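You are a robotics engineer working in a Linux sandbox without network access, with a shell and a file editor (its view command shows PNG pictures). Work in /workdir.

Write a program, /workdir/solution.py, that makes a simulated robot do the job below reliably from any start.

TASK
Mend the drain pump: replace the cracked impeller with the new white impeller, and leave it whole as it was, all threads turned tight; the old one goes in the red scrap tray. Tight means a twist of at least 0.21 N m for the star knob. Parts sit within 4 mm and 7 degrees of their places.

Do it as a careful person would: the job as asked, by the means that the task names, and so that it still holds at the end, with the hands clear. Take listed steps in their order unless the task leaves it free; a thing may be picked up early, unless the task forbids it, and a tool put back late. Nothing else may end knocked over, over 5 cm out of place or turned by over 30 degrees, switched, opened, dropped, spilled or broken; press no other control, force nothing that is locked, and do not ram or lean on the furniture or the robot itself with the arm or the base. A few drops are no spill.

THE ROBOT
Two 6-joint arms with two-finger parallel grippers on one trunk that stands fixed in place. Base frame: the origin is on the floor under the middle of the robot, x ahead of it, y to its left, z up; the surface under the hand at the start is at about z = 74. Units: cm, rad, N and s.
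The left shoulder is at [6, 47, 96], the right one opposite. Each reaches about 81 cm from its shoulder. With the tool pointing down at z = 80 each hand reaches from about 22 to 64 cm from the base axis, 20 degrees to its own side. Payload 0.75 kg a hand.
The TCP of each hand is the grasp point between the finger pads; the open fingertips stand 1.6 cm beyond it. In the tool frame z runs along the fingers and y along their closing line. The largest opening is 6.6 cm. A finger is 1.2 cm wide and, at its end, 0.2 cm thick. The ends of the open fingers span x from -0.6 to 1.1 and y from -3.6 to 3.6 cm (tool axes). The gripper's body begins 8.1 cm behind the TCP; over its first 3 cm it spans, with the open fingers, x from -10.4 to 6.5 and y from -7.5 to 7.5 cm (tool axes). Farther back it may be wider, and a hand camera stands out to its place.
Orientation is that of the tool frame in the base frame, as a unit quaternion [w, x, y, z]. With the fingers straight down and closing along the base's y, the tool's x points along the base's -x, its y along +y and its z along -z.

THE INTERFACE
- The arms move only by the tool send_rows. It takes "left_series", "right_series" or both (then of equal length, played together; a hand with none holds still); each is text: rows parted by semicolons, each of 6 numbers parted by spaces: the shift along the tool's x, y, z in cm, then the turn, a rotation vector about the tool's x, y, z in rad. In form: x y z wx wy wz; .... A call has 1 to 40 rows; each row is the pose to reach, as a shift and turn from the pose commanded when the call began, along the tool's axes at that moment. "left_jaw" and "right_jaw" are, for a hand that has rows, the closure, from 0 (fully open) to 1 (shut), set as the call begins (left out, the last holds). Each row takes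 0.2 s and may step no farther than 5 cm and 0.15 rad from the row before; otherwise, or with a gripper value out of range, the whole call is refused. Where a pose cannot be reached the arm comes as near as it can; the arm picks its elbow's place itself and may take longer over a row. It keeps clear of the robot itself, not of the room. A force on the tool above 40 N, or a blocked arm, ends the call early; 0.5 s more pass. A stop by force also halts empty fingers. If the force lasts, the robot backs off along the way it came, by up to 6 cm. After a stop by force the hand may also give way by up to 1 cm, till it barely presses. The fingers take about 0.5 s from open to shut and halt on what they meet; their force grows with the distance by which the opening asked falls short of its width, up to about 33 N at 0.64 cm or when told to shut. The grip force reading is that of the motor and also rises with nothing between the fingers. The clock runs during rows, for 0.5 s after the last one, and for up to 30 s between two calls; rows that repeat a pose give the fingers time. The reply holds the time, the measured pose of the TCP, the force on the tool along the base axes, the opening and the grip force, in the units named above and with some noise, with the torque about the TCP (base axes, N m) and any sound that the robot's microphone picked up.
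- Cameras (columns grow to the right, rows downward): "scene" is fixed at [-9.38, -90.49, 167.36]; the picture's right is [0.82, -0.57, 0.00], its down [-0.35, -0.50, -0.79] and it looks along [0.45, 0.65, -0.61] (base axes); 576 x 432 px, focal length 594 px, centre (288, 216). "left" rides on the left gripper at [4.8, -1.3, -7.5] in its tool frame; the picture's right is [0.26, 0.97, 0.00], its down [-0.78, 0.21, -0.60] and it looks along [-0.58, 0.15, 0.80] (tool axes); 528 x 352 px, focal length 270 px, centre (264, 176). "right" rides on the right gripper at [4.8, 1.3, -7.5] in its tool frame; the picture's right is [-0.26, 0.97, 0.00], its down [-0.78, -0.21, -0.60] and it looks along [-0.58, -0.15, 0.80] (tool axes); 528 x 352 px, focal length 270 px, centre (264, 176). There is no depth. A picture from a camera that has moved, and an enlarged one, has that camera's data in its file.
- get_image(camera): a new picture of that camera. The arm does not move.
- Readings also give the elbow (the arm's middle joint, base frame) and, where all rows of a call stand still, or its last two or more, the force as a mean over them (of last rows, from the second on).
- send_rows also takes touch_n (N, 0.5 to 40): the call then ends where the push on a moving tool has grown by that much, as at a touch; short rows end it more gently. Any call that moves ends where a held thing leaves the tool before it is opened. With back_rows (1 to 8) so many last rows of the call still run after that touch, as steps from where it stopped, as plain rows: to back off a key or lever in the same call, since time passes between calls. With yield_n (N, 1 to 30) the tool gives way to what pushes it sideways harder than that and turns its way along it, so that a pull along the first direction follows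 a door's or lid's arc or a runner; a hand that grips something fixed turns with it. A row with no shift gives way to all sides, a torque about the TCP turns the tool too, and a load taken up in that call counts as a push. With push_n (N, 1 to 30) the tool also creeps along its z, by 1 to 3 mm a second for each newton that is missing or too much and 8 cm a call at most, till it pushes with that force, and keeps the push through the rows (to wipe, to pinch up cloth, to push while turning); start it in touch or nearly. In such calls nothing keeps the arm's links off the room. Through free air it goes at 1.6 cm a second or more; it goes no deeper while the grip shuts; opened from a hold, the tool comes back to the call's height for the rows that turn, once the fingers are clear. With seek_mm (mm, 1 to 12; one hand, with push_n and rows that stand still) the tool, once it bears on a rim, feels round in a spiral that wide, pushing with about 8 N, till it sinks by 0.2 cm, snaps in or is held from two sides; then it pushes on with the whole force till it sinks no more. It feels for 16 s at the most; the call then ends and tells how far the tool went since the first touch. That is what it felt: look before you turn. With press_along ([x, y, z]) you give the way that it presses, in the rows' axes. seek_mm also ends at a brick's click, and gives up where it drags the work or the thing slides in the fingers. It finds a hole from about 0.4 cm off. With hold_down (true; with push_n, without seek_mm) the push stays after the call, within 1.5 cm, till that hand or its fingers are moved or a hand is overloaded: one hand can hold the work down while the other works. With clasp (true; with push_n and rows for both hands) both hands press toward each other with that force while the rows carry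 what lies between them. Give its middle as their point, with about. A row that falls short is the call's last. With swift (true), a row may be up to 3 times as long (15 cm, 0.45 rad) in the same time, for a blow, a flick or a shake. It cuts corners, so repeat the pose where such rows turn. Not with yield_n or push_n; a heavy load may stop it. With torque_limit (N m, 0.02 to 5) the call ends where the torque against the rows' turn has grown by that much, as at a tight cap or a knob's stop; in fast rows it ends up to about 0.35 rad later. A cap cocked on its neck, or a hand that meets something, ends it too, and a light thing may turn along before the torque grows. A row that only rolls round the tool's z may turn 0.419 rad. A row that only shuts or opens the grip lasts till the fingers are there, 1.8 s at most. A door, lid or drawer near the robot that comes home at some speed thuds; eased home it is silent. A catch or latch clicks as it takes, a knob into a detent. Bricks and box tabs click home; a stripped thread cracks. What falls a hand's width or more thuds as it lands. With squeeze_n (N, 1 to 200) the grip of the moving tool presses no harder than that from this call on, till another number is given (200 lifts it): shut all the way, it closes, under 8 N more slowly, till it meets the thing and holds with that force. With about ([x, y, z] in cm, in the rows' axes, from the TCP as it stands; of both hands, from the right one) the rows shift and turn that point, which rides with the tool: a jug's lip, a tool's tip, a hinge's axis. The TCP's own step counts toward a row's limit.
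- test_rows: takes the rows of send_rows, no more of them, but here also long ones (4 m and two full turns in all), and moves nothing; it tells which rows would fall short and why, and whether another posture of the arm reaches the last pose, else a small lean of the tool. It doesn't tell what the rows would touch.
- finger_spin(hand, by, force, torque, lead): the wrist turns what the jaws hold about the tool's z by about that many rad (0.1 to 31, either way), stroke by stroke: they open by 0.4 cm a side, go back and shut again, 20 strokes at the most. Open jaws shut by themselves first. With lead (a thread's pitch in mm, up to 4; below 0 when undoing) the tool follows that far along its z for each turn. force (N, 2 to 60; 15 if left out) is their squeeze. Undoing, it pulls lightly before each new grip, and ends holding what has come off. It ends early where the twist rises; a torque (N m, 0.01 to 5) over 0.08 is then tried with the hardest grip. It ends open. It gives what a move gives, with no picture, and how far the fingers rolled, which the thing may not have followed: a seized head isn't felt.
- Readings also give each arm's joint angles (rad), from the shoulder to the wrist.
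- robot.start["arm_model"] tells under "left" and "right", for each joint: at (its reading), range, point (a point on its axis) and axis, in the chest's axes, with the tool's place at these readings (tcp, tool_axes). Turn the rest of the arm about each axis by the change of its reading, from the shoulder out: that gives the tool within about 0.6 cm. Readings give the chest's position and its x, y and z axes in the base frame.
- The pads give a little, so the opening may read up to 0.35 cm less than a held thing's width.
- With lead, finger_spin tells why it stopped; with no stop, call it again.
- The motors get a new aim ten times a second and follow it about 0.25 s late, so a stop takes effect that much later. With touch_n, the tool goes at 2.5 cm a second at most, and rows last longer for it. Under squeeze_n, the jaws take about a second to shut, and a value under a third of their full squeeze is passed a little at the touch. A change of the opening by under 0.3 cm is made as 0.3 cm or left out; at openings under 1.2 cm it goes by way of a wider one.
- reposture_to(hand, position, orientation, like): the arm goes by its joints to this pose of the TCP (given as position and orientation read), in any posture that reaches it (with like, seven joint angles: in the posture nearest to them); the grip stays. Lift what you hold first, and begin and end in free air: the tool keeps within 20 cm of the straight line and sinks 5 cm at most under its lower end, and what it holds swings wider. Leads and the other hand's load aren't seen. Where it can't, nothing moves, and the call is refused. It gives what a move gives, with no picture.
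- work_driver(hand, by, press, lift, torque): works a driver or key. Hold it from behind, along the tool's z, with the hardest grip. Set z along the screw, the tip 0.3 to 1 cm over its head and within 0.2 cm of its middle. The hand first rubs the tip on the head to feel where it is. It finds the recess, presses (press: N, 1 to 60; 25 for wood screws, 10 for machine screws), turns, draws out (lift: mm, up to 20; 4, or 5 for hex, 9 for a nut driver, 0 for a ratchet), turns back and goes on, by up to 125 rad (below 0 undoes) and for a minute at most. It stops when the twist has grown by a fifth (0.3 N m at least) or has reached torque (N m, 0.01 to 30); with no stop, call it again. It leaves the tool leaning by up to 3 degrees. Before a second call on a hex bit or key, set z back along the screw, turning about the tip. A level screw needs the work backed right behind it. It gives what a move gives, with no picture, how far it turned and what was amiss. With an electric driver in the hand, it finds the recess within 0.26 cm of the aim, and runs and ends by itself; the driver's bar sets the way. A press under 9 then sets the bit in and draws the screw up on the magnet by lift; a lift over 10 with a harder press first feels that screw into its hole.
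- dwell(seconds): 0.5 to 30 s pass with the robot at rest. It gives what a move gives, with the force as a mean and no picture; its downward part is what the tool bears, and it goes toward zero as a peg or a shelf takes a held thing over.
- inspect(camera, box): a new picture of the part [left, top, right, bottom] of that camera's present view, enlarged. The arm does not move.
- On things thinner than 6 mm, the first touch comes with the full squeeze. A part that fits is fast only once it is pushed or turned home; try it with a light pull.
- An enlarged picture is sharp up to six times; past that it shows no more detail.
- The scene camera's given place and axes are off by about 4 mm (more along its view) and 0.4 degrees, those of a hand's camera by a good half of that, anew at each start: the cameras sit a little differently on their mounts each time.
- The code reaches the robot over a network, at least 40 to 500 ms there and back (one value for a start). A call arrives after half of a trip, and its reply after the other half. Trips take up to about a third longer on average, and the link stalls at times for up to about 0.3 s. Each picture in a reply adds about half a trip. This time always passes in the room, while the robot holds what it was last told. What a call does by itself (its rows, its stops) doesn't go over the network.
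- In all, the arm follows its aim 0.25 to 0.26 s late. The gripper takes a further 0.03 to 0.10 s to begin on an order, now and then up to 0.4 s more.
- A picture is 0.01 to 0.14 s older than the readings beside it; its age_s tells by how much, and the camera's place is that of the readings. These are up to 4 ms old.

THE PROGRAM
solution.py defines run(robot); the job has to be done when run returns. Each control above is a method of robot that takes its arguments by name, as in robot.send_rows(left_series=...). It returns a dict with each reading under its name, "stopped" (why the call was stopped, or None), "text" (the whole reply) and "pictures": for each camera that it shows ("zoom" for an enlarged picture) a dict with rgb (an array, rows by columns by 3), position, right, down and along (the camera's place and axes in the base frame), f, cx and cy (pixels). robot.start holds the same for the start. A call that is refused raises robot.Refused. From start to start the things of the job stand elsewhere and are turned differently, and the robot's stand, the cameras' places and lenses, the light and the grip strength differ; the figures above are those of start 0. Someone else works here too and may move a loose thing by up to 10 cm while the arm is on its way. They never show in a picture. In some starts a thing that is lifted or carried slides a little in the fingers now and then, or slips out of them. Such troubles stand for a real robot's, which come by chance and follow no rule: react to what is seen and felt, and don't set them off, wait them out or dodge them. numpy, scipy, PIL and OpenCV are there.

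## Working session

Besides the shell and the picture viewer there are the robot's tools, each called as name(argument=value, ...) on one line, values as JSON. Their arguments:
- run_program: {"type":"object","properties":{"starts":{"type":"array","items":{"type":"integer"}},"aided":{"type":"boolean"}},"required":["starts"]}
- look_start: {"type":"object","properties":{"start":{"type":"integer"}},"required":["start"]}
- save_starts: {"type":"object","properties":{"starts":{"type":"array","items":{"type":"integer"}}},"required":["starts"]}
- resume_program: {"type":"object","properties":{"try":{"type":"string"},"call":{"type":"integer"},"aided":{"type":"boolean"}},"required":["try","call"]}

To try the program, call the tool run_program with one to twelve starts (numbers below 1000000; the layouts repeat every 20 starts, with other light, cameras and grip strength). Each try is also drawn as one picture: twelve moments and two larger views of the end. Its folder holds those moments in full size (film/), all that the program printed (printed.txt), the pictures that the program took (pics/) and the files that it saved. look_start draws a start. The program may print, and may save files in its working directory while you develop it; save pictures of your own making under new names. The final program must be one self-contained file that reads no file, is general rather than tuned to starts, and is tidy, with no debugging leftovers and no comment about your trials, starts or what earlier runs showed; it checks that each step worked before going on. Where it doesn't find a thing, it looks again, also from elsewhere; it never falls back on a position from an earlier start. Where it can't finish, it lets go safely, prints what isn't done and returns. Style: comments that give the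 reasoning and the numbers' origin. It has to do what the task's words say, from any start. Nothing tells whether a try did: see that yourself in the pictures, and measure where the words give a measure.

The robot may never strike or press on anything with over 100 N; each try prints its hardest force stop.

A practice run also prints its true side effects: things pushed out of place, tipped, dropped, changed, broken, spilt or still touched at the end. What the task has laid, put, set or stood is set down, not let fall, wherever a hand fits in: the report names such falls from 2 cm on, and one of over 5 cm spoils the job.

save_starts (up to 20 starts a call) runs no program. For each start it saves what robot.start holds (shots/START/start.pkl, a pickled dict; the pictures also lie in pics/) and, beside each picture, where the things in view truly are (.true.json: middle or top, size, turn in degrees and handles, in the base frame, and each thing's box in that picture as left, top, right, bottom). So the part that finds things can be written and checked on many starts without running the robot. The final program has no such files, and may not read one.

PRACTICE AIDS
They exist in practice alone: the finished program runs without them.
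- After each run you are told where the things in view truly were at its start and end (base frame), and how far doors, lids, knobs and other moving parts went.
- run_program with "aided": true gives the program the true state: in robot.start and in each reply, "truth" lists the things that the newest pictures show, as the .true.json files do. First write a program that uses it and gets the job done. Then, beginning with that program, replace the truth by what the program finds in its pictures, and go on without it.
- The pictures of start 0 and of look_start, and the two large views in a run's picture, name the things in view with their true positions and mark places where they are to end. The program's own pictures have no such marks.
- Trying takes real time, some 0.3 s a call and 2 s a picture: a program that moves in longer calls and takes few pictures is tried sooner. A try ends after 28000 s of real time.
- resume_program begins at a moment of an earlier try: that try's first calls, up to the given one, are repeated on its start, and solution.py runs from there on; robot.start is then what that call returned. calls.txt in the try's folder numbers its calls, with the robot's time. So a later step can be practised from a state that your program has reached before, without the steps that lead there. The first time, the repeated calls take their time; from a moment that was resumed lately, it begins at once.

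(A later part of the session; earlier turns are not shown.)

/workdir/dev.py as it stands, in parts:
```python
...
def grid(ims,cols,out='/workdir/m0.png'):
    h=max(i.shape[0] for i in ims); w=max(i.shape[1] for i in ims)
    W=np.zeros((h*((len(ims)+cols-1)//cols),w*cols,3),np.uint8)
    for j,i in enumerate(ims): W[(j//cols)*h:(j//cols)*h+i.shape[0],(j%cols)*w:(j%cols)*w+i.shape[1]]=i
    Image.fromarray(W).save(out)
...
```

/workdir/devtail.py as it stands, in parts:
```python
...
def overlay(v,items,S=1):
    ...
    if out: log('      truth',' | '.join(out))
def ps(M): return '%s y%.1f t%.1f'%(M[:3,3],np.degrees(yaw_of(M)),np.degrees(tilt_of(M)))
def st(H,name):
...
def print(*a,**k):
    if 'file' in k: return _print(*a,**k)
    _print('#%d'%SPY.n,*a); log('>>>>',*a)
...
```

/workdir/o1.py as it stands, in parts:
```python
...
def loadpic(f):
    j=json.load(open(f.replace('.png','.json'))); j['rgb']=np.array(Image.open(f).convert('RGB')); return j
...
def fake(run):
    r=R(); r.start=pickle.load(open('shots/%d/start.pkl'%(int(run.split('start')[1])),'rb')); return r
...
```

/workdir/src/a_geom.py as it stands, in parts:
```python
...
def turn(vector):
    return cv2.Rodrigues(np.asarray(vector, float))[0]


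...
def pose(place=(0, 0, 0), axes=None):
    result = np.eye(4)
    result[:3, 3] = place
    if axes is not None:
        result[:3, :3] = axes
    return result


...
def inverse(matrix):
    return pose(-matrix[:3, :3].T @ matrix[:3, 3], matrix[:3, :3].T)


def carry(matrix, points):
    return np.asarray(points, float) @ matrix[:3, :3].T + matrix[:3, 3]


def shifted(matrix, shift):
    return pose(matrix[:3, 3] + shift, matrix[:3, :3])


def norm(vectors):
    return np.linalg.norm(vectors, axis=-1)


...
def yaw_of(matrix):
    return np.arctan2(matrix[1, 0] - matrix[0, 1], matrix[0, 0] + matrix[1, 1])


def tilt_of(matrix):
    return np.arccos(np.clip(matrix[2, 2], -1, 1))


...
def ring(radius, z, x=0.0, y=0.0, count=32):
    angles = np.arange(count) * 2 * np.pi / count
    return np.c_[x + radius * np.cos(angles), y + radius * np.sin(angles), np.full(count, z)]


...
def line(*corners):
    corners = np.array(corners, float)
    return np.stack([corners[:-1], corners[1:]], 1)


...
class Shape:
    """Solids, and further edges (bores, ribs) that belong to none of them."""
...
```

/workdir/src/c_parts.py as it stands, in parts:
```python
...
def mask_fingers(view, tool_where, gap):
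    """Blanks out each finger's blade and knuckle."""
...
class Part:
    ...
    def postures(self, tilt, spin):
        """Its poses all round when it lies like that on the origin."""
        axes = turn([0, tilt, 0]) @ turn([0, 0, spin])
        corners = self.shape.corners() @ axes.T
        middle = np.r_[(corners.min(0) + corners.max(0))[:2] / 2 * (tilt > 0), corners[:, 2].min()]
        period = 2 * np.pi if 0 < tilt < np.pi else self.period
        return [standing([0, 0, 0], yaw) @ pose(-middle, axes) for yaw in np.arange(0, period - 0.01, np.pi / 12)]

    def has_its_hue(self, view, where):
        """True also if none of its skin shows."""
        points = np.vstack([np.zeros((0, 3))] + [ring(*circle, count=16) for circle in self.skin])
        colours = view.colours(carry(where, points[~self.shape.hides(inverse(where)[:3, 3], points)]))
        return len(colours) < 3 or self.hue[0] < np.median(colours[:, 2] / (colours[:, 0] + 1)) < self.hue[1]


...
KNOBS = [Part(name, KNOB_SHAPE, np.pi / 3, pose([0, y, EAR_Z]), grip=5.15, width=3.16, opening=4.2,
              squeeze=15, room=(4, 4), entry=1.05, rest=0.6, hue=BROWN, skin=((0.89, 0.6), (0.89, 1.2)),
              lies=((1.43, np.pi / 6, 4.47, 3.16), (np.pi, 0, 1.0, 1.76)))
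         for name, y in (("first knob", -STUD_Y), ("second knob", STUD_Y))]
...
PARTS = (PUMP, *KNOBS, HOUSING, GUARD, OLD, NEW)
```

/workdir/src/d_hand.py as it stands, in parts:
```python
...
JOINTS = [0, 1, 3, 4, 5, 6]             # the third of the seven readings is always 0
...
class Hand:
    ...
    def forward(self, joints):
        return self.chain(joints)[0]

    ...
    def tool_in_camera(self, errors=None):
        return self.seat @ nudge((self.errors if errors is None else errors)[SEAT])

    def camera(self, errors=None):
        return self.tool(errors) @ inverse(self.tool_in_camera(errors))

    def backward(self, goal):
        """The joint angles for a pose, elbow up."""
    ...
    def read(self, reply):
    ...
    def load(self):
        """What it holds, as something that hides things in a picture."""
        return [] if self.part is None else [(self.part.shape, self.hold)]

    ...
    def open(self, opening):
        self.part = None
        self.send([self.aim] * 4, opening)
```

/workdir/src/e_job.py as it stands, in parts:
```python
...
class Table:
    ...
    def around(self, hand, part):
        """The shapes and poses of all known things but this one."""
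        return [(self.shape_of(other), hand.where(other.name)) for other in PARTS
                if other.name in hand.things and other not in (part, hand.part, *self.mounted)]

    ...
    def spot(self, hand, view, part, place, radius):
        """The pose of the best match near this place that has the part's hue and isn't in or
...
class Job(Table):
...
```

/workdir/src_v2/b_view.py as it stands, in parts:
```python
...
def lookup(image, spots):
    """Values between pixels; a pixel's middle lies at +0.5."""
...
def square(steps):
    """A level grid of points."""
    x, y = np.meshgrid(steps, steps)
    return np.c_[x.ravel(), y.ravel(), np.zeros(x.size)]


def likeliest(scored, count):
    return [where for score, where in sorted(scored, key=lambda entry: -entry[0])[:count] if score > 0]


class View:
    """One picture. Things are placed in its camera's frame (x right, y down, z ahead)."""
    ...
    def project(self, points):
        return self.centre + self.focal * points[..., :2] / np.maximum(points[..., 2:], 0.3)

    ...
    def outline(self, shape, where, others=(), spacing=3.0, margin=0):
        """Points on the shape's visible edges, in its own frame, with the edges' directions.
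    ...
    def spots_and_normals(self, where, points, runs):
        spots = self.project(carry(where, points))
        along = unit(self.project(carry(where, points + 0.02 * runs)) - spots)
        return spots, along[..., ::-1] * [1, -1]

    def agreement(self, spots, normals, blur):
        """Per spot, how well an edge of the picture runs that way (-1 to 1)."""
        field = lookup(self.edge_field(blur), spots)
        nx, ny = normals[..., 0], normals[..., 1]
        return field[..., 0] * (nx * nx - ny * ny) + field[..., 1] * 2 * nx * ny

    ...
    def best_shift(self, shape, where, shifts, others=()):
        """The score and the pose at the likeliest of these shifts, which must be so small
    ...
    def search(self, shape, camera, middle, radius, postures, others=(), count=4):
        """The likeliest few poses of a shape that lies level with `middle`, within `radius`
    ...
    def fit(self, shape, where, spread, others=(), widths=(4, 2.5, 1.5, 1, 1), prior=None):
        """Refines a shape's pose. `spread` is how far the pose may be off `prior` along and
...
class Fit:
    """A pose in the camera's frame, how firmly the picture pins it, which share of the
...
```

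View /workdir/m0.png

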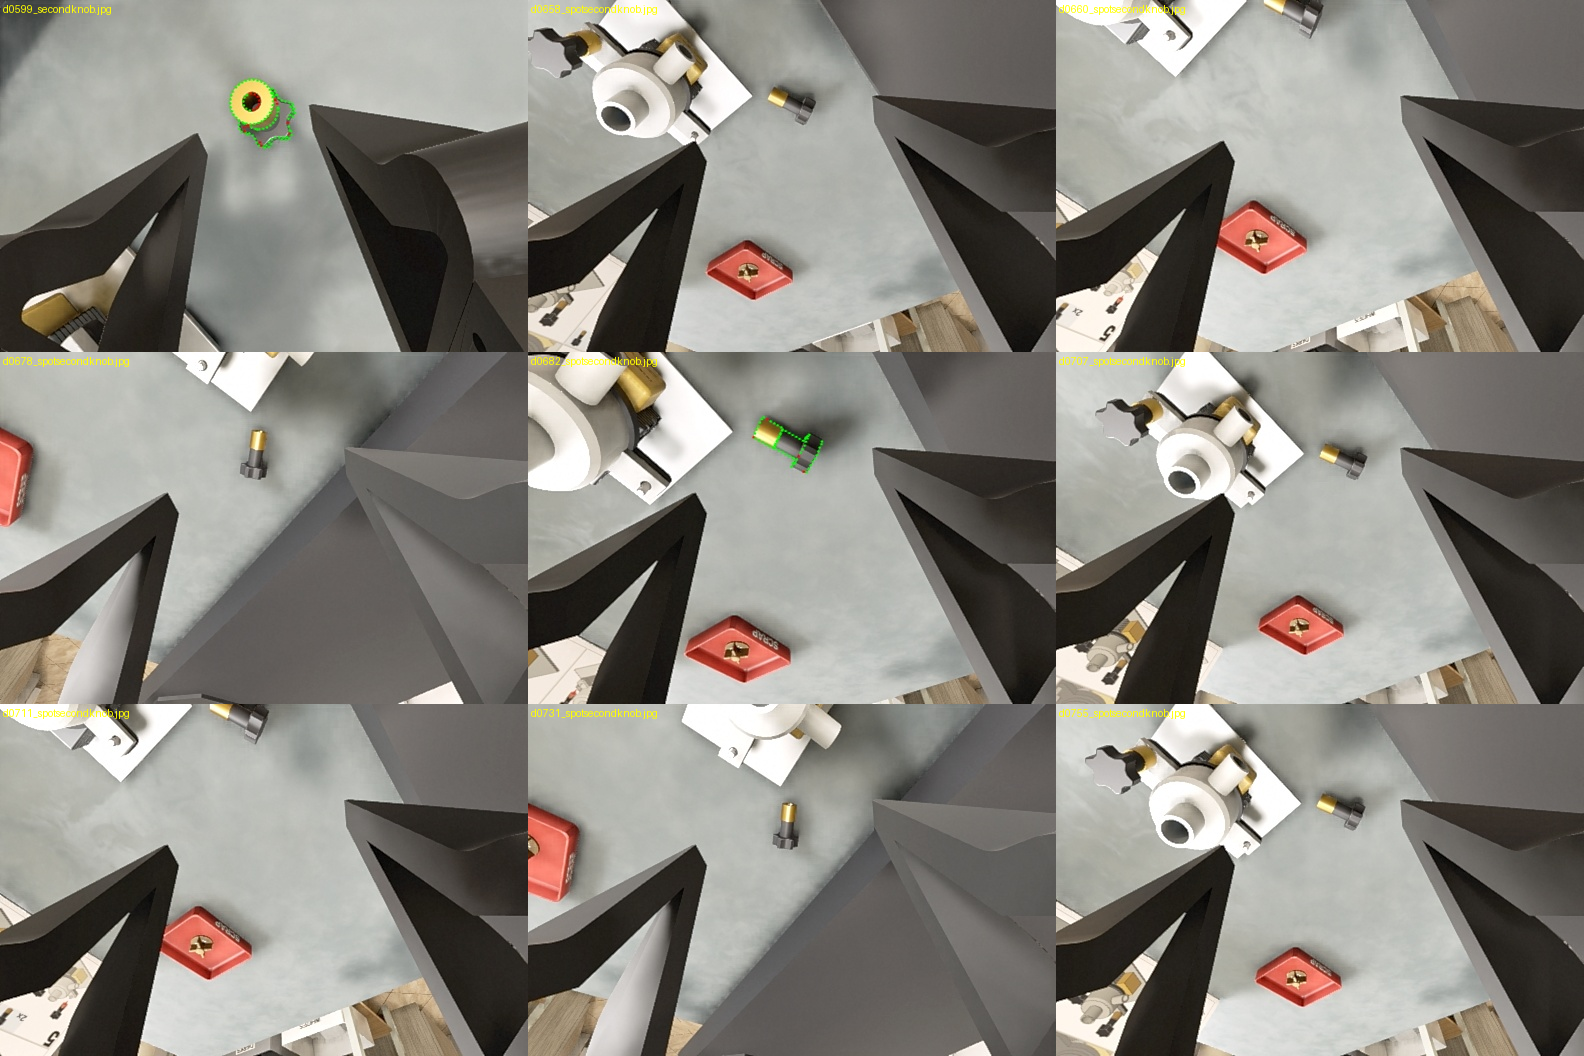

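```bash
cd /workdir && cat o1.py; cat k4.py; cat dev.py | head -40; ls runs/040_start17/pics | head -30; ls runs/040_start17/pics | wc -l; sed -n 570,600p runs/040_start17/calls.txt | head -40
```

```text
import sys,re,glob,pickle,json
from PIL import Image
for _f in ['a_geom','b_view','c_parts','d_hand','e_job']: exec(open(f'/workdir/src/{_f}.py').read())
np.set_printoptions(precision=2,suppress=True,linewidth=200)
def loadpic(f):
    j=json.load(open(f.replace('.png','.json'))); j['rgb']=np.array(Image.open(f).convert('RGB')); return j
class R: pass
def picfiles(run):
    calls=[l.split() for l in open(f'runs/{run}/calls.txt')]
    n=[int(c[0]) for c in calls if c and c[0].isdigit() and c[-1] in('get_image','inspect')]
    fs=sorted(f for f in glob.glob(f'runs/{run}/pics/*.png') if not f.split('/')[-1].startswith('000'))
    return dict(zip(n,sorted(fs,key=lambda f:int(f.split('/')[-1].split('_')[0]))))
def fake(run):
    r=R(); r.start=pickle.load(open('shots/%d/start.pkl'%(int(run.split('start')[1])),'rb')); return r
if __name__=='__main__':
    run=sys.argv[1]; r=fake(run); job=Job(r); P=picfiles(run); L=open(f'runs/{run}/log.txt').read().split('\n')
    step=0; truth=None; rows=[]
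    for i,l in enumerate(L):
        m=re.match(r'=== STEP (\d+)',l)
        if m: step=int(m[1])
        m=re.search(r'truth motor \[([-\d.]+), ([-\d.]+), [\d.]+\] y([-\d.]+)',l)
        if m: truth=standing([float(m[1]),float(m[2]),74],np.radians(float(m[3])+90))
        m=re.match(r'\s+#(\d+) (\w) obs pump',l)
        if not m or step not in(5,6,7,8): continue
        H=job.right if m[2]=='r' else job.left; n=int(m[1]); v=View(loadpic(P[n]))
        job.mounted={OLD:OLD.seat} if step==6 else {}
        sh=job.shape_of(PUMP)
        mount=inverse(H.forward(np.array(r.start[H.side+'_joint angles'])[JOINTS]))@View(r.start['pictures'][H.side]).given
        tool=v.given@inverse(mount); q=H.backward(tool)
        cam=tool@inverse(H.seat); mask_fingers(v,H.seat,6.0)
        best=None
        for dy in (-0.1,0,0.1):
            for s in v.search(sh,cam,truth[:3,3],4,[pose(axes=turn([0,0,dy])@truth[:3,:3])],count=1):
                for k in range(5):
                    s2=s if k==0 else s@pose([0,0,5])@nudge(np.r_[0,0,np.random.randn()*0.6,np.random.randn(3)*0.04])@pose([0,0,-5])
                    f=v.fit(sh,s2,[2,2,2,.1,.1,.1],widths=(8,6,4,2.5,1.5,1,1))
                    if best is None or f.merit()>best.merit(): best=f
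        tt=truth@inverse(best.where)@H.seat; H0=H.joints; H.joints=q; q2=H.backward(tt); H.joints=H0
        print(n,m[2],'step',step,'%.2f/%d'%(best.share,best.count),'q',np.r_[q[:5],wrap(q[5])],'off deg',np.degrees(q2-q),'g in tool',tool[2,:3],flush=True)
import sys
__name__='m'
exec(open('o1.py').read()); src=open('dev.py').read(); exec(src[src.index('def overlay'):])
def knob(neck=0.88,lobes=0,core=1.3,hole=0,lr=0.36,z0=3.87,z1=5.08):
    S=[drum(0.88,0,1.8),drum(neck,1.8,z0,show='s'),drum(core,z0+0.02,z1-0.02,show='')]
    if lobes: S+=[drum(lr,z0+0.02,z1-0.02,x,y,show='s') for x,y,_ in ring(1.58-lr,0,count=6)]
    return Shape(S,[star(z0),star(z1)]+([loop(ring(hole,0))] if hole else []))
P=picfiles('036_start17'); R2='runs/027_start2/pics/%d_right.png'
ly=lambda spin: pose([-2.5,0,0.88],turn([0,1.42,0])@turn([0,0,spin]))
cases=[(P[n],[32.6,4,74],turned([pose([0,0,5.08],turn([0,np.pi,0]))],np.pi/3)) for n in (588,614)]
cases+=[(R2%n,[28.8,0.6,74],turned([ly(np.pi/6)],2*np.pi)) for n in (640,643,646)]
cases+=[(R2%n,[28.8,0.6,74],turned([ly(0)],2*np.pi)) for n in (640,)]
cases+=[(P[n],[24.4,-2.4,74],turned([np.eye(4)],np.pi/3)) for n in (571,574)]
W=[]
for f,p,post in cases:
    v=View(loadpic(f)); sh=knob(0.8,1,1.21,0.33)
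    st=v.search(sh,v.given,np.array(p,float)+0.4*UP,4,post,count=8)
    fit=max((v.fit(sh,s,[1,1,1,0.2,0.2,0.3],widths=(5,4,2.5,1.5,1,1)) for s in st),key=Fit.merit); W.append((v,fit.where))
for k in [(),(0.8,),(0.76,),(0.8,0,1.3,0.33),(0.8,1,1.21,0.33),(0.8,1,1.21,0.33,0.25),(0.8,1,1.21,0.3,0.45),(0.8,1,1.3,0.33,0.3)]:
    sh=knob(*k); print(k,' '.join('%.2f/%d'%(f.share,f.count) for f in [v.fit(sh,w,[.3,.3,.3,.1,.1,.2]) for v,w in W]))
sh=knob(0.8,1,1.21,0.33); ims=[]
for v,w in W:
    c=v.project(carry(w,[0,0,2.5])); x,y=np.clip(c,[60,60],[468,292]).astype(int)
    print(np.degrees(tilt_of(v.given@w)))
    ims.append(overlay(v,[(sh,w)],S=3,crop=(x-60,y-60,x+60,y+60),gamma=0.6))
grid(ims,4)
import pickle, glob, json
from PIL import Image
for _f in ['a_geom','b_view','c_parts']:
    exec(open(f'/workdir/src/{_f}.py').read())
def loadpic(f):
    j=json.load(open(f.replace('.png','.json'))); j['rgb']=np.array(Image.open(f).convert('RGB')); return j
def overlay(v,items,S=2,crop=None,gamma=1.0):
    im=cv2.resize((255*(v.rgb/255.)**gamma).astype(np.uint8),None,fx=S,fy=S,interpolation=cv2.INTER_CUBIC)
    for k,(sh,w) in enumerate(items):
        P,T=v.outline(sh,w,[it for j,it in enumerate(items) if j!=k],spacing=2.5 if S>=2 else 4)
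        if not len(P): continue
        sp,n=v.spots_and_normals(w,P,T); d,s=v.nearest_edges(sp,n,1)
        for u,dd,ss in zip(sp,d,s):
            col=(0,255,0) if abs(dd)<1.2 and ss>0.3 else (255,0,0)
            cv2.circle(im,tuple(np.round((u*S-0.5)*16).astype(int)),12,col,-1,cv2.LINE_AA,4)
    if crop is not None: im=im[int(crop[1]*S):int(crop[3]*S),int(crop[0]*S):int(crop[2]*S)]
    return im
def grid(ims,cols,out='/workdir/m0.png'):
    h=max(i.shape[0] for i in ims); w=max(i.shape[1] for i in ims)
    W=np.zeros((h*((len(ims)+cols-1)//cols),w*cols,3),np.uint8)
    for j,i in enumerate(ims): W[(j//cols)*h:(j//cols)*h+i.shape[0],(j%cols)*w:(j%cols)*w+i.shape[1]]=i
    Image.fromarray(W).save(out)
def shiftsearch(v,sh,where,R=40,blur=2.0,step=1.5):
    P,T=v.outline(sh,where,spacing=5,clip=False); sp,n=v.spots_and_normals(where,P,T)
    g=np.arange(-R,R+.1,step); G=np.stack(np.meshgrid(g,g),-1).reshape(-1,2)
    sc=np.concatenate([v.agreement(sp[None]+G[i:i+500,None],n[None],blur).sum(1) for i in range(0,len(G),500)])
    d=G[np.argmax(sc)]; c=sp.mean(0)
    a,b=unit(v.rays(c)),unit(v.rays(c+d))
    return pose(axes=turn(np.cross(a,b)))@where
def q2R(q): return Rotation.from_quat([q[1],q[2],q[3],q[0]]).as_matrix()
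np.set_printoptions(precision=3,suppress=True,linewidth=160)
def bundle(G,keys,items,model,spread,widths=(4,2.5,1.5,1,1),gs=0.3,others=None,verbose=True,sched=None):
    """items: list of dicts v, where, (arg), (prior). Joint refinement of params and poses (shared through 'grp')."""
    G=dict(G); n=len(keys)
    for width in widths:
        H=np.eye(n)/gs**2; g=np.zeros(n); store={}
        for i,it in enumerate(items):
            v=it['v']; w=it['where']; arg=it.get('arg')
            mk=(lambda G_: model(G_,arg)) if arg is not None else model
            sh=mk(G); eye=inverse(w)[:3,3]; E0=sh.edges(eye)
636_right.json
636_right.png
643_right.json
643_right.png
645_right.json
645_right.png
647_right.json
647_right.png
655_right.json
655_right.png
659_right.json
659_right.png
664_right.json
664_right.png
711_right.json
711_right.png
719_right.json
719_right.png
721_right.json
721_right.png
723_right.json
723_right.png
725_right.json
725_right.png
727_right.json
727_right.png
729_right.json
729_right.png
731_right.json
731_right.png
136
570 1246.0 s send_rows
571 1246.0 s get_image
572 1248.3 s send_rows
573 1250.3 s send_rows
574 1250.3 s get_image
575 1253.2 s send_rows
576 1253.3 s get_image
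577 1254.1 s reposture_to
578 1255.4 s send_rows
579 1256.2 s reposture_to
580 1257.8 s send_rows
581 1260.9 s send_rows
582 1264.3 s send_rows
583 1264.4 s get_image
584 1268.0 s send_rows
585 1268.1 s get_image
586 1272.7 s send_rows
587 1272.8 s get_image
588 1273.4 s test_rows
589 1273.5 s test_rows
590 1273.5 s test_rows
591 1273.6 s test_rows
592 1273.7 s test_rows
593 1279.6 s send_rows
594 1281.6 s send_rows
595 1281.7 s get_image
596 1285.0 s send_rows
597 1286.8 s send_rows
598 1288.5 s send_rows
599 1288.6 s get_image
600 1291.2 s send_rows
```

```bash
cd /workdir && python3 - <<'EOF'
import json,glob
for s in range(20):
    T={}
    for f in glob.glob(f'shots/{s}/**/*.true.json',recursive=True):
        j=json.load(open(f)); j=j if isinstance(j,list) else j.get('things',j)
        for t in j: T[t['name']]=t
    print(s,' | '.join('%s %s %s y%s'%(k,(t.get('centre') or t.get('middle') or t.get('top')),t.get('size') if s==0 else '',t.get('yaw')) for k,t in T.items() if not any(w in k for w in('knob','housing','scrap top')) and k!='scrap'))
EOF
ls shots/0 shots/0/pics
```

```text
0 pump motor [49.0, -9.0, 77.5] [15.0, 11.6, 7.0] y-90.0 | white impeller [50.6, -42.1, 75.8] [3.8, 3.8, 2.0] y-54.0 | red scrap tray [53.0, 16.0, 75.2] [13.0, 11.0, 2.5] y-90.0
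1 pump motor [49.0, -9.0, 77.5]  y-90.0 | white impeller [54.8, -41.1, 75.8]  y92.0 | red scrap tray [53.0, 16.0, 75.2]  y-90.0 | spares board [52.1, -35.0, 75.1]  y-87.0
2 pump motor [49.0, -9.0, 77.5]  y-90.0 | white impeller [53.0, -30.5, 75.8]  y-90.0 | red scrap tray [53.0, 16.0, 75.2]  y-90.0 | spares board [53.0, -34.0, 75.1]  y-90.0
3 pump motor [49.0, -9.0, 77.5]  y-90.0 | lint guard [49.0, -9.0, 80.7]  y-90.0 | white impeller [50.7, -35.8, 75.8]  y-169.0 | spares board [53.0, -34.0, 75.1]  y-90.0 | red scrap tray [53.0, 16.0, 75.2]  y-90.0 | drain pump leaflet [77.5, -15.3, 87.3]  y-84.0
4 pump motor [49.0, -9.0, 77.5]  y-90.0 | white impeller [46.5, -37.2, 75.8]  y45.0 | red scrap tray [53.0, 16.0, 75.2]  y-90.0
5 pump motor [49.0, -19.0, 77.5]  y-90.0 | white impeller [39.6, -45.7, 75.0]  y-74.0 | red scrap tray [53.0, 6.0, 75.2]  y-90.0 | spares board [56.0, -48.0, 75.1]  y-82.0
6 pump motor [49.0, -9.0, 77.5]  y-90.0 | white impeller [46.1, -36.7, 75.7]  y-78.0 | red scrap tray [53.0, 16.0, 75.2]  y-90.0
7 pump motor [49.0, -9.0, 77.5]  y-90.0 | white impeller [53.0, -30.9, 75.8]  y-91.0 | red scrap tray [53.0, 16.0, 75.2]  y-90.0
8 pump motor [49.0, -19.0, 77.5]  y-90.0 | white impeller [50.7, -48.3, 75.8]  y-166.0 | red scrap tray [53.0, 6.0, 75.2]  y-90.0 | spares board [52.1, -46.7, 75.1]  y-95.0
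9 pump motor [49.0, -9.0, 77.5]  y-90.0 | white impeller [54.4, -40.5, 75.8]  y70.0 | red scrap tray [53.0, 16.0, 75.2]  y-90.0 | spares board [51.0, -38.1, 75.1]  y-101.0
10 pump motor [49.0, -9.0, 77.5]  y-90.0 | white impeller [53.0, -30.5, 75.8]  y-90.0 | red scrap tray [50.4, 20.2, 75.2]  y-92.0 | spares board [53.0, -34.0, 75.1]  y-90.0
11 pump motor [54.0, -14.0, 77.5]  y-90.0 | white impeller [52.3, -40.9, 75.8]  y-22.0 | red scrap tray [58.0, 11.0, 75.2]  y-90.0 | spares board [58.0, -39.0, 75.1]  y-90.0
12 pump motor [49.0, -14.0, 77.5]  y-90.0 | white impeller [53.1, -45.5, 75.8]  y-71.0 | spares board [51.7, -41.3, 75.1]  y-91.0 | red scrap tray [52.6, 15.1, 75.2]  y-85.0
13 pump motor [49.0, -19.0, 77.5]  y-90.0 | white impeller [57.9, -46.7, 75.8]  y-157.0 | red scrap tray [53.0, 6.0, 75.2]  y-90.0 | spares board [53.0, -44.0, 75.1]  y-90.0 | drain pump leaflet [78.5, -24.8, 87.3]  y-95.0
14 pump motor [49.0, -9.0, 77.5]  y-90.0 | white impeller [53.0, -30.5, 75.8]  y-90.0 | red scrap tray [51.4, 20.8, 75.2]  y-78.0 | spares board [53.0, -34.0, 75.1]  y-90.0
15 pump motor [49.0, -9.0, 77.5]  y-90.0 | white impeller [51.8, -38.6, 75.8]  y-96.0 | red scrap tray [53.0, 16.0, 75.2]  y-90.0 | spares board [50.8, -36.4, 75.1]  y-80.0
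16 pump motor [49.0, -14.0, 77.5]  y-90.0 | lint guard [49.0, -14.0, 80.7]  y-90.0 | white impeller [53.0, -35.5, 75.8]  y-90.0 | spares board [53.0, -39.0, 75.1]  y-90.0 | red scrap tray [53.0, 11.0, 75.2]  y-90.0 | drain pump leaflet [78.3, -22.8, 87.3]  y-91.0
17 pump motor [49.0, -9.0, 77.5]  y-90.0 | white impeller [50.7, -41.6, 75.8]  y116.0 | red scrap tray [53.0, 16.0, 75.2]  y-90.0
18 pump motor [49.0, -14.0, 77.5]  y-90.0 | white impeller [56.4, -45.3, 75.8]  y106.0 | red scrap tray [53.0, 11.0, 75.2]  y-90.0 | spares board [52.8, -40.6, 75.1]  y-92.0
19 pump motor [49.0, -14.0, 77.5]  y-90.0 | white impeller [53.0, -35.5, 75.8]  y-90.0 | red scrap tray [53.0, 11.0, 75.2]  y-90.0 | spares board [53.0, -39.0, 75.1]  y-90.0
shots/0:
pics
start.pkl

shots/0/pics:
000_left.json
000_left.png
000_left.true.json
000_right.json
000_right.png
000_right.true.json
000_scene.json
000_scene.png
000_scene.true.json
```

View /workdir/start0/pics/000_scene.png

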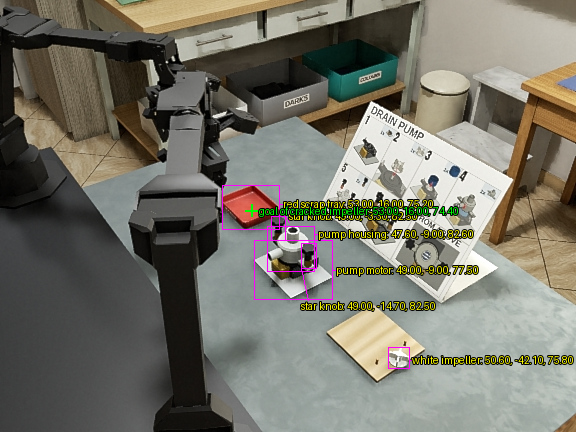

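```bash
cd /workdir && export OMP_NUM_THREADS=1 && cat > t1.py <<'EOF'
__name__='m'
exec(open('o1.py').read()); src=open('dev.py').read(); exec(src[src.index('def overlay'):])
def top(files,S=2):
    xs,ys=np.meshgrid(np.arange(100,0,-1/S),np.arange(80,-110,-1/S),indexing='ij')
    P=np.stack([xs,ys,np.full(xs.shape,74.)],-1); out=np.zeros(xs.shape+(3,),np.uint8)
    for f in files:
        v=View(loadpic(f)); q=carry(inverse(v.given),P); sp=v.project(q); ok=((sp>0)&(sp<v.size)).all(-1)&(q[...,2]>1)
        out[ok]=lookup(v.rgb,sp)[ok]
    for y in (-70,-50,-30,0,30): out[::4,int((80-y)*S)]=(255,255,0)
    for x in (20,40,60): out[int((100-x)*S),::4]=(255,255,0)
    return out
grid([top([f'shots/{s}/pics/000_scene.png']) for s in range(20)],4)
EOF
python3 t1.py
```

```text
(no output)
```

View /workdir/m0.png

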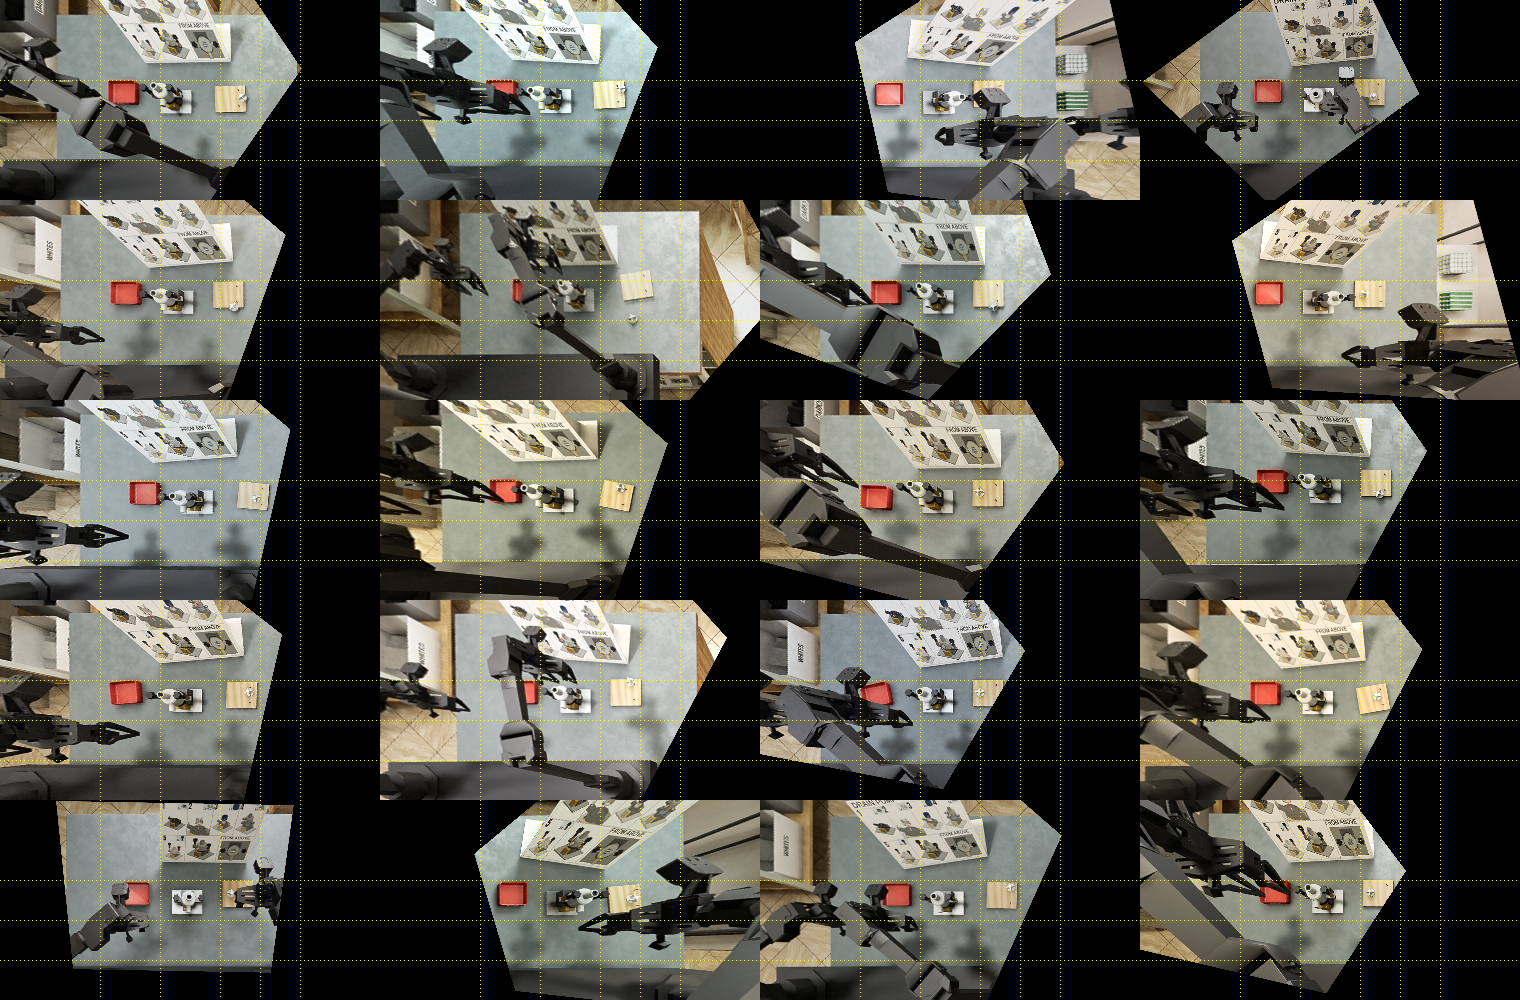

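```bash
cd /workdir && export OMP_NUM_THREADS=1 OPENBLAS_NUM_THREADS=1 && cat > off.py <<'EOF'
# offline replay of pictures with a checkpoint's state
__name__='m'
exec(open('/workdir/o1.py').read()); _src=open('/workdir/dev.py').read(); exec(_src[_src.index('def overlay'):_src.index('def shiftsearch')])
import time
BYNAME={p.name:p for p in PARTS}
class Upk(pickle.Unpickler):
    def persistent_load(s,i): return None if i=='robot' else BYNAME[i]
def restore(path):
    n,d,hs=Upk(open(path,'rb')).load(); job=Job.__new__(Job); job.__dict__.update(d)
    for k,h in hs.items():
        H=Hand.__new__(Hand); H.__dict__.update(h); setattr(job,k,H)
    return job
def pics(run):
    calls=[l.split() for l in open(f'runs/{run}/calls.txt')]
    n=[int(c[0]) for c in calls if c and c[0].isdigit() and c[-1] in('get_image','inspect')]
    fs=sorted((f for f in glob.glob(f'runs/{run}/pics/*.png') if not f.split('/')[-1].startswith('000')),key=lambda f:int(f.split('/')[-1].split('_')[0]))
    return dict(zip(n[::-1],fs[::-1]))
def at(job,run,n,gap=6.6):
    f=pics(run)[n]; H=job.left if 'left' in f else job.right; r=fake(run); v=View(loadpic(f))
    mount=inverse(H.forward(np.array(r.start[H.side+'_joint angles'])[JOINTS]))@View(r.start['pictures'][H.side]).given
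    H.joints=np.array(r.start[H.side+'_joint angles'])[JOINTS]
    H.joints=H.backward(v.given@inverse(mount)); H.gap=gap; mask_fingers(v,H.tool_in_camera(),gap)
    return H,v
def ps(M): return None if M is None else '%s y%.1f t%.1f'%(M[:3,3],np.degrees(yaw_of(M)),np.degrees(tilt_of(M)))
EOF
cat > t2.py <<'EOF'
exec(open('off.py').read())
run='040_start17'; job=restore(f'runs/{run}/ck_11_2.pkl'); part=KNOBS[1]
for n,place in ((658,[25.64,-4.94]),(678,[25.64,-4.94]),(707,[27.1,-6.8]),(731,[27.1,-6.8]),(755,[27.1,-6.8]),(680,[30,4]),(733,[30,-14])):
    H,v=at(job,run,n); t=time.time()
    w=job.spot(H,v,part,np.r_[place,74],14)
    w2=job.spot(H,v,part,np.r_[26,-4.5,74],3)
    print(n,ps(w),'|',ps(w2),'%.1f s'%(time.time()-t))
    if w2 is not None:
        cam=H.camera(); oth=[(o,inverse(cam)@x) for o,x in job.around(H,part)]
        st=v.search(part.shape,cam,np.r_[place,74.4],14,part.postures(*part.lies[0][:2]),oth,12)
        print('    ',[ (np.round(carry(cam@s,[0,0,2.5])[:2]),len(v.outline(part.shape,s,spacing=4)[0])) for s in st])
EOF
python3 t2.py
```

```text
658 None | [27.13 -6.85 74.99] y146.5 t80.0 1.6 s
     [(array([ 32., -16.]), 56), (array([ 31., -14.]), 59), (array([ 32., -16.]), 60), (array([ 31., -19.]), 69), (array([ 30., -16.]), 57), (array([ 32., -16.]), 62), (array([ 37., -11.]), 44), (array([ 29., -18.]), 58), (array([ 31., -16.]), 62), (array([ 30., -17.]), 63), (array([ 33., -11.]), 49), (array([ 31., -16.]), 57)]
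678 None | [27.19 -7.01 74.93] y149.2 t82.6 1.6 s
     [(array([ 31., -12.]), 40), (array([ 30., -15.]), 28), (array([ 32., -12.]), 39), (array([ 28., -17.]), 8), (array([ 30., -12.]), 48), (array([29., -5.]), 51), (array([28., -5.]), 52), (array([28., -5.]), 51), (array([ 33., -10.]), 54), (array([ 29., -13.]), 40), (array([ 29., -16.]), 8), (array([25., -7.]), 52)]
707 None | [26.87 -6.97 74.9 ] y140.8 t80.8 1.6 s
     [(array([ 31., -15.]), 53), (array([ 33., -16.]), 59), (array([ 31., -16.]), 54), (array([ 30., -17.]), 61), (array([ 32., -16.]), 60), (array([ 33., -12.]), 49), (array([ 31., -15.]), 56), (array([ 31., -14.]), 55), (array([ 30., -17.]), 60), (array([ 32., -11.]), 52), (array([ 33., -15.]), 58), (array([ 27., -15.]), 62)]
731 None | None 1.6 s
755 None | [26.89 -6.95 74.98] y140.4 t80.6 1.6 s
     [(array([ 31., -15.]), 56), (array([ 33., -16.]), 60), (array([ 32., -16.]), 55), (array([ 31., -16.]), 59), (array([ 27., -15.]), 65), (array([ 33., -15.]), 60), (array([ 31., -15.]), 56), (array([ 33., -16.]), 59), (array([ 35., -11.]), 52), (array([ 29., -15.]), 52), (array([35., -9.]), 43), (array([ 31., -11.]), 57)]
680 [27.08 -6.87 75.08] y141.6 t80.6 | [27.13 -6.86 74.95] y145.8 t80.7 1.8 s
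     [(array([25., -3.]), 51), (array([25., -5.]), 62), (array([26., -6.]), 65), (array([27., -4.]), 50), (array([25., -6.]), 59), (array([26., -4.]), 54), (array([27., -6.]), 62), (array([29., -3.]), 58), (array([26., -6.]), 64), (array([23., -5.]), 57), (array([26., -6.]), 65), (array([26., -5.]), 51)]
733 None | [27.27 -7.18 75.07] y145.8 t83.2 1.5 s
     [(array([ 33., -17.]), 55), (array([ 33., -15.]), 52), (array([ 39., -22.]), 23), (array([ 39., -21.]), 21), (array([ 37., -14.]), 54), (array([ 37., -14.]), 54), (array([ 30., -21.]), 56), (array([ 29., -13.]), 49), (array([ 30., -21.]), 59), (array([ 30., -21.]), 60), (array([ 31., -21.]), 54), (array([ 29., -21.]), 58)]
```

```bash
cd /workdir && export OMP_NUM_THREADS=1 OPENBLAS_NUM_THREADS=1 && cat > t3.py <<'EOF'
exec(open('off.py').read())
run='040_start17'; job=restore(f'runs/{run}/ck_11_2.pkl'); part=KNOBS[1]; ims=[]
for n in (731,678,707,658):
    H,v=at(job,run,n); cam=H.camera(); oth=[(o,inverse(cam)@x) for o,x in job.around(H,part)]
    true=pose([27.1,-6.85,74.9],turn([0,0,np.radians(115)])@turn([0,1.43,0])@turn([0,0,np.pi/6]))
    sc=[v.best_shift(part.shape,inverse(cam)@shifted(p,[26,-4.5,74.4]),square(np.arange(-3,3,0.2))@inverse(cam)[:3,:3].T) for p in part.postures(*part.lies[0][:2])]
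    print(n,np.round([s for s,_ in sc],2))
    st=likeliest(sc,6)
    fits=[v.fit(part.shape,s,[0.7,0.7,0.7,0.1,0.1,0.2],oth,(5,4,2.5,1.5,1,1)) for s in st]
    print([(round(f.share,2),f.count,part.has_its_hue(v,f.where)) for f in fits])
    w=max(fits,key=Fit.merit).where
    c=v.project(carry(w,[0,0,2.5])); x,y=np.clip(c,[40,40],[488,312]).astype(int)
    ims+= [overlay(v,[(part.shape,st[0])],S=4,crop=(x-40,y-40,x+40,y+40),gamma=0.6),overlay(v,[(part.shape,w)],S=4,crop=(x-40,y-40,x+40,y+40),gamma=0.6)]
grid(ims,4)
EOF
python3 t3.py
```

```text
731 [0.27 0.31 0.32 0.23 0.19 0.18 0.16 0.23 0.24 0.23 0.18 0.23 0.21 0.31 0.37 0.28 0.25 0.17 0.16 0.19 0.16 0.14 0.14 0.2 ]
[(np.float64(0.32), 64, np.False_), (np.float64(0.32), 65, np.False_), (np.float64(0.3), 65, np.False_), (np.float64(0.28), 65, np.False_), (np.float64(0.31), 67, np.False_), (np.float64(0.45), 64, np.False_)]
678 [0.23 0.26 0.33 0.25 0.14 0.2  0.2  0.25 0.31 0.24 0.18 0.22 0.18 0.3  0.37 0.3  0.24 0.17 0.18 0.25 0.2  0.18 0.13 0.18]
[(np.float64(0.33), 67, np.False_), (np.float64(0.41), 68, np.False_), (np.float64(0.86), 71, np.True_), (np.float64(0.44), 69, np.False_), (np.float64(0.3), 65, np.False_), (np.float64(0.29), 68, np.False_)]
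707 [0.16 0.18 0.23 0.18 0.17 0.17 0.18 0.21 0.21 0.19 0.12 0.14 0.11 0.17 0.21 0.21 0.14 0.12 0.16 0.17 0.23 0.15 0.16 0.14]
[(np.float64(0.28), 74, np.False_), (np.float64(0.48), 65, np.False_), (np.float64(0.36), 64, np.False_), (np.float64(0.78), 70, np.True_), (np.float64(0.33), 66, np.False_), (np.float64(0.61), 65, np.True_)]
658 [0.15 0.18 0.23 0.16 0.15 0.14 0.18 0.19 0.24 0.23 0.13 0.12 0.15 0.2  0.25 0.2  0.15 0.1  0.14 0.21 0.25 0.22 0.15 0.18]
[(np.float64(0.46), 69, np.False_), (np.float64(0.27), 66, np.False_), (np.float64(0.89), 61, np.True_), (np.float64(0.25), 73, np.False_), (np.float64(0.6), 65, np.True_), (np.float64(0.34), 67, np.False_)]
```

View /workdir/m0.png

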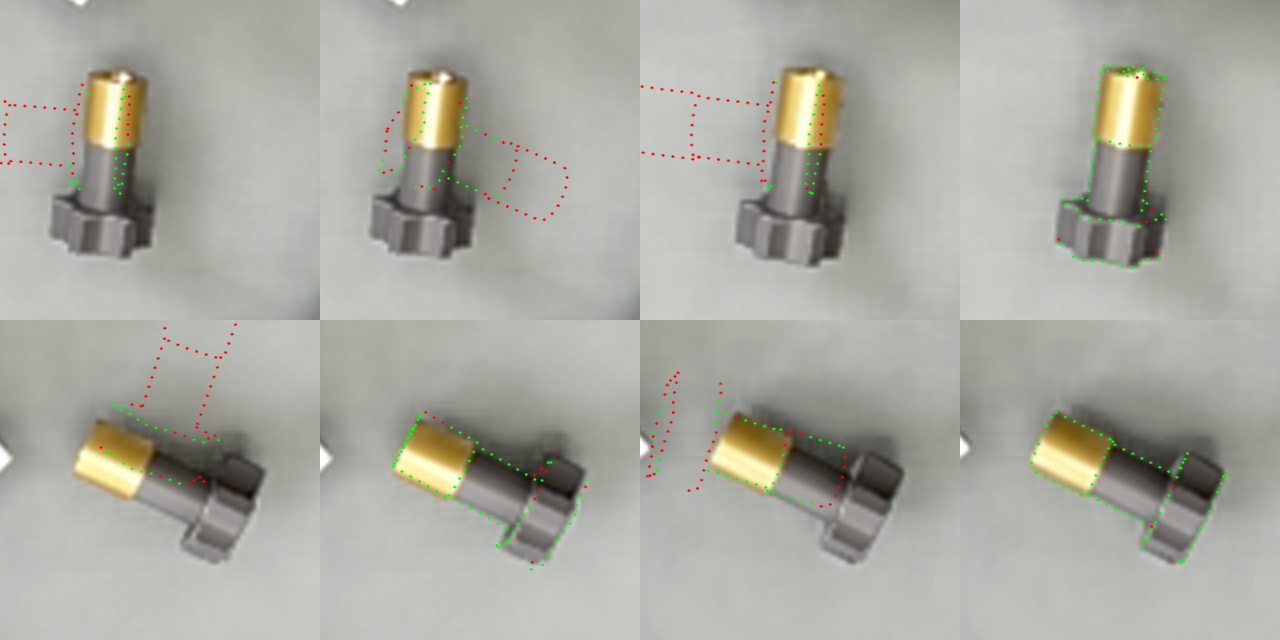

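```bash
cd /workdir && export OMP_NUM_THREADS=1 OPENBLAS_NUM_THREADS=1 && cat > t3.py <<'EOF'
exec(open('off.py').read())
run='040_start17'; job=restore(f'runs/{run}/ck_11_2.pkl'); part=KNOBS[1]; ims=[]
def bs(v,shape,where,shifts,lo,hi,blur):
    points,runs=v.outline(shape,where,spacing=4,margin=30)
    sp=v.project(carry(where,points)+shifts[:,None])
    sc=np.clip(v.agreement(sp,v.spots_and_normals(where,points,runs)[1],blur),lo,hi).mean(1)/min(hi,1)
    return sc.max(),shifted(where,shifts[sc.argmax()])
ridges=[line([x,y,3.87],[x,y,5.08]) for x,y,_ in ring(1.58,0,count=6)]
for name,sh in (('plain',part.shape),('ridges',part.shape+Shape([],ridges))):
  for lo,hi,blur in ((-9,9,2.0),(0,9,2.0),(0,0.3,2.0),(-0.3,0.3,2.0),(0,0.4,1.3),(-0.2,0.4,1.3),(0,0.6,1.0)):
    out=[]
    for n in (731,678,707,658,755,733,680,682):
        H,v=at(job,run,n); cam=H.camera()
        sc=[bs(v,sh,inverse(cam)@shifted(p,[26,-4.5,74.4]),square(np.arange(-3,3,0.11*blur))@inverse(cam)[:3,:3].T,lo,hi,blur) for p in part.postures(*part.lies[0][:2])]
        sc.sort(key=lambda e:-e[0])
        ok=[norm((cam@w)[:2,3]-[27.1,-6.9])<0.9 and norm(carry(cam@w,[0,0,5])[:2]-[25,-2.3])<1.1 for _,w in sc]
        k=ok.index(True) if any(ok) else -1
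        out.append('%2d(%.2f/%.2f)'%(k,sc[k][0],max(s for (s,_),o in zip(sc,ok) if not o)))
    print(name,lo,hi,blur,' '.join(out))
EOF
python3 t3.py
```

```text
plain -9 9 2.0  7(0.25/0.37)  2(0.31/0.37)  2(0.21/0.23)  2(0.23/0.25)  4(0.22/0.23)  4(0.28/0.33)  0(0.32/0.29)  1(0.32/0.32)
plain 0 9 2.0  6(0.36/0.45)  3(0.40/0.46)  3(0.33/0.38) -1(0.21/0.40) -1(0.20/0.39)  4(0.37/0.48) -1(0.22/0.44)  0(0.41/0.36)
plain 0 0.3 2.0  9(0.59/0.66)  2(0.63/0.64) -1(0.40/0.64) -1(0.43/0.67)  1(0.60/0.63)  1(0.66/0.66)  8(0.63/0.72)  1(0.64/0.64)
plain -0.3 0.3 2.0 12(0.36/0.48)  2(0.45/0.47) -1(0.21/0.46) -1(0.19/0.48)  7(0.35/0.43)  0(0.46/0.44) 10(0.40/0.59)  1(0.47/0.55)
plain 0 0.4 1.3  2(0.58/0.62)  0(0.63/0.58)  0(0.58/0.53)  0(0.61/0.57)  0(0.59/0.57)  0(0.65/0.60)  2(0.63/0.68)  0(0.63/0.58)
plain -0.2 0.4 1.3  1(0.47/0.50)  0(0.55/0.47)  2(0.43/0.44)  0(0.51/0.45)  0(0.47/0.45)  0(0.54/0.48)  3(0.53/0.56)  0(0.55/0.53)
plain 0 0.6 1.0  0(0.52/0.51)  0(0.60/0.53)  0(0.54/0.50)  0(0.57/0.54)  0(0.55/0.50)  0(0.59/0.54)  1(0.59/0.59)  0(0.58/0.49)
ridges -9 9 2.0  0(0.27/0.23)  0(0.32/0.26)  0(0.26/0.20)  1(0.26/0.27)  0(0.27/0.20)  0(0.31/0.22)  0(0.34/0.25)  0(0.32/0.24)
ridges 0 9 2.0  0(0.37/0.36)  0(0.41/0.39)  1(0.40/0.41) -1(0.19/0.43)  1(0.41/0.43)  1(0.39/0.39) -1(0.19/0.42)  0(0.40/0.34)
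ridges 0 0.3 2.0  0(0.63/0.60)  0(0.67/0.65)  0(0.63/0.58)  1(0.60/0.64)  0(0.65/0.60)  0(0.68/0.64)  0(0.66/0.64)  0(0.66/0.58)
ridges -0.3 0.3 2.0  0(0.42/0.42)  0(0.50/0.41)  0(0.40/0.36)  1(0.37/0.39)  0(0.43/0.35)  0(0.51/0.43)  0(0.47/0.46)  0(0.50/0.40)
ridges 0 0.4 1.3  0(0.61/0.56)  0(0.65/0.63)  0(0.60/0.56)  1(0.60/0.61)  0(0.63/0.55)  0(0.67/0.58)  0(0.65/0.62)  0(0.64/0.52)
ridges -0.2 0.4 1.3  0(0.49/0.43)  0(0.57/0.49)  0(0.49/0.39)  0(0.50/0.48)  0(0.52/0.39)  0(0.57/0.47)  0(0.55/0.47)  0(0.55/0.41)
ridges 0 0.6 1.0  0(0.54/0.49)  0(0.61/0.53)  0(0.54/0.52)  1(0.56/0.56)  0(0.58/0.50)  0(0.62/0.49)  0(0.59/0.54)  0(0.58/0.45)
```

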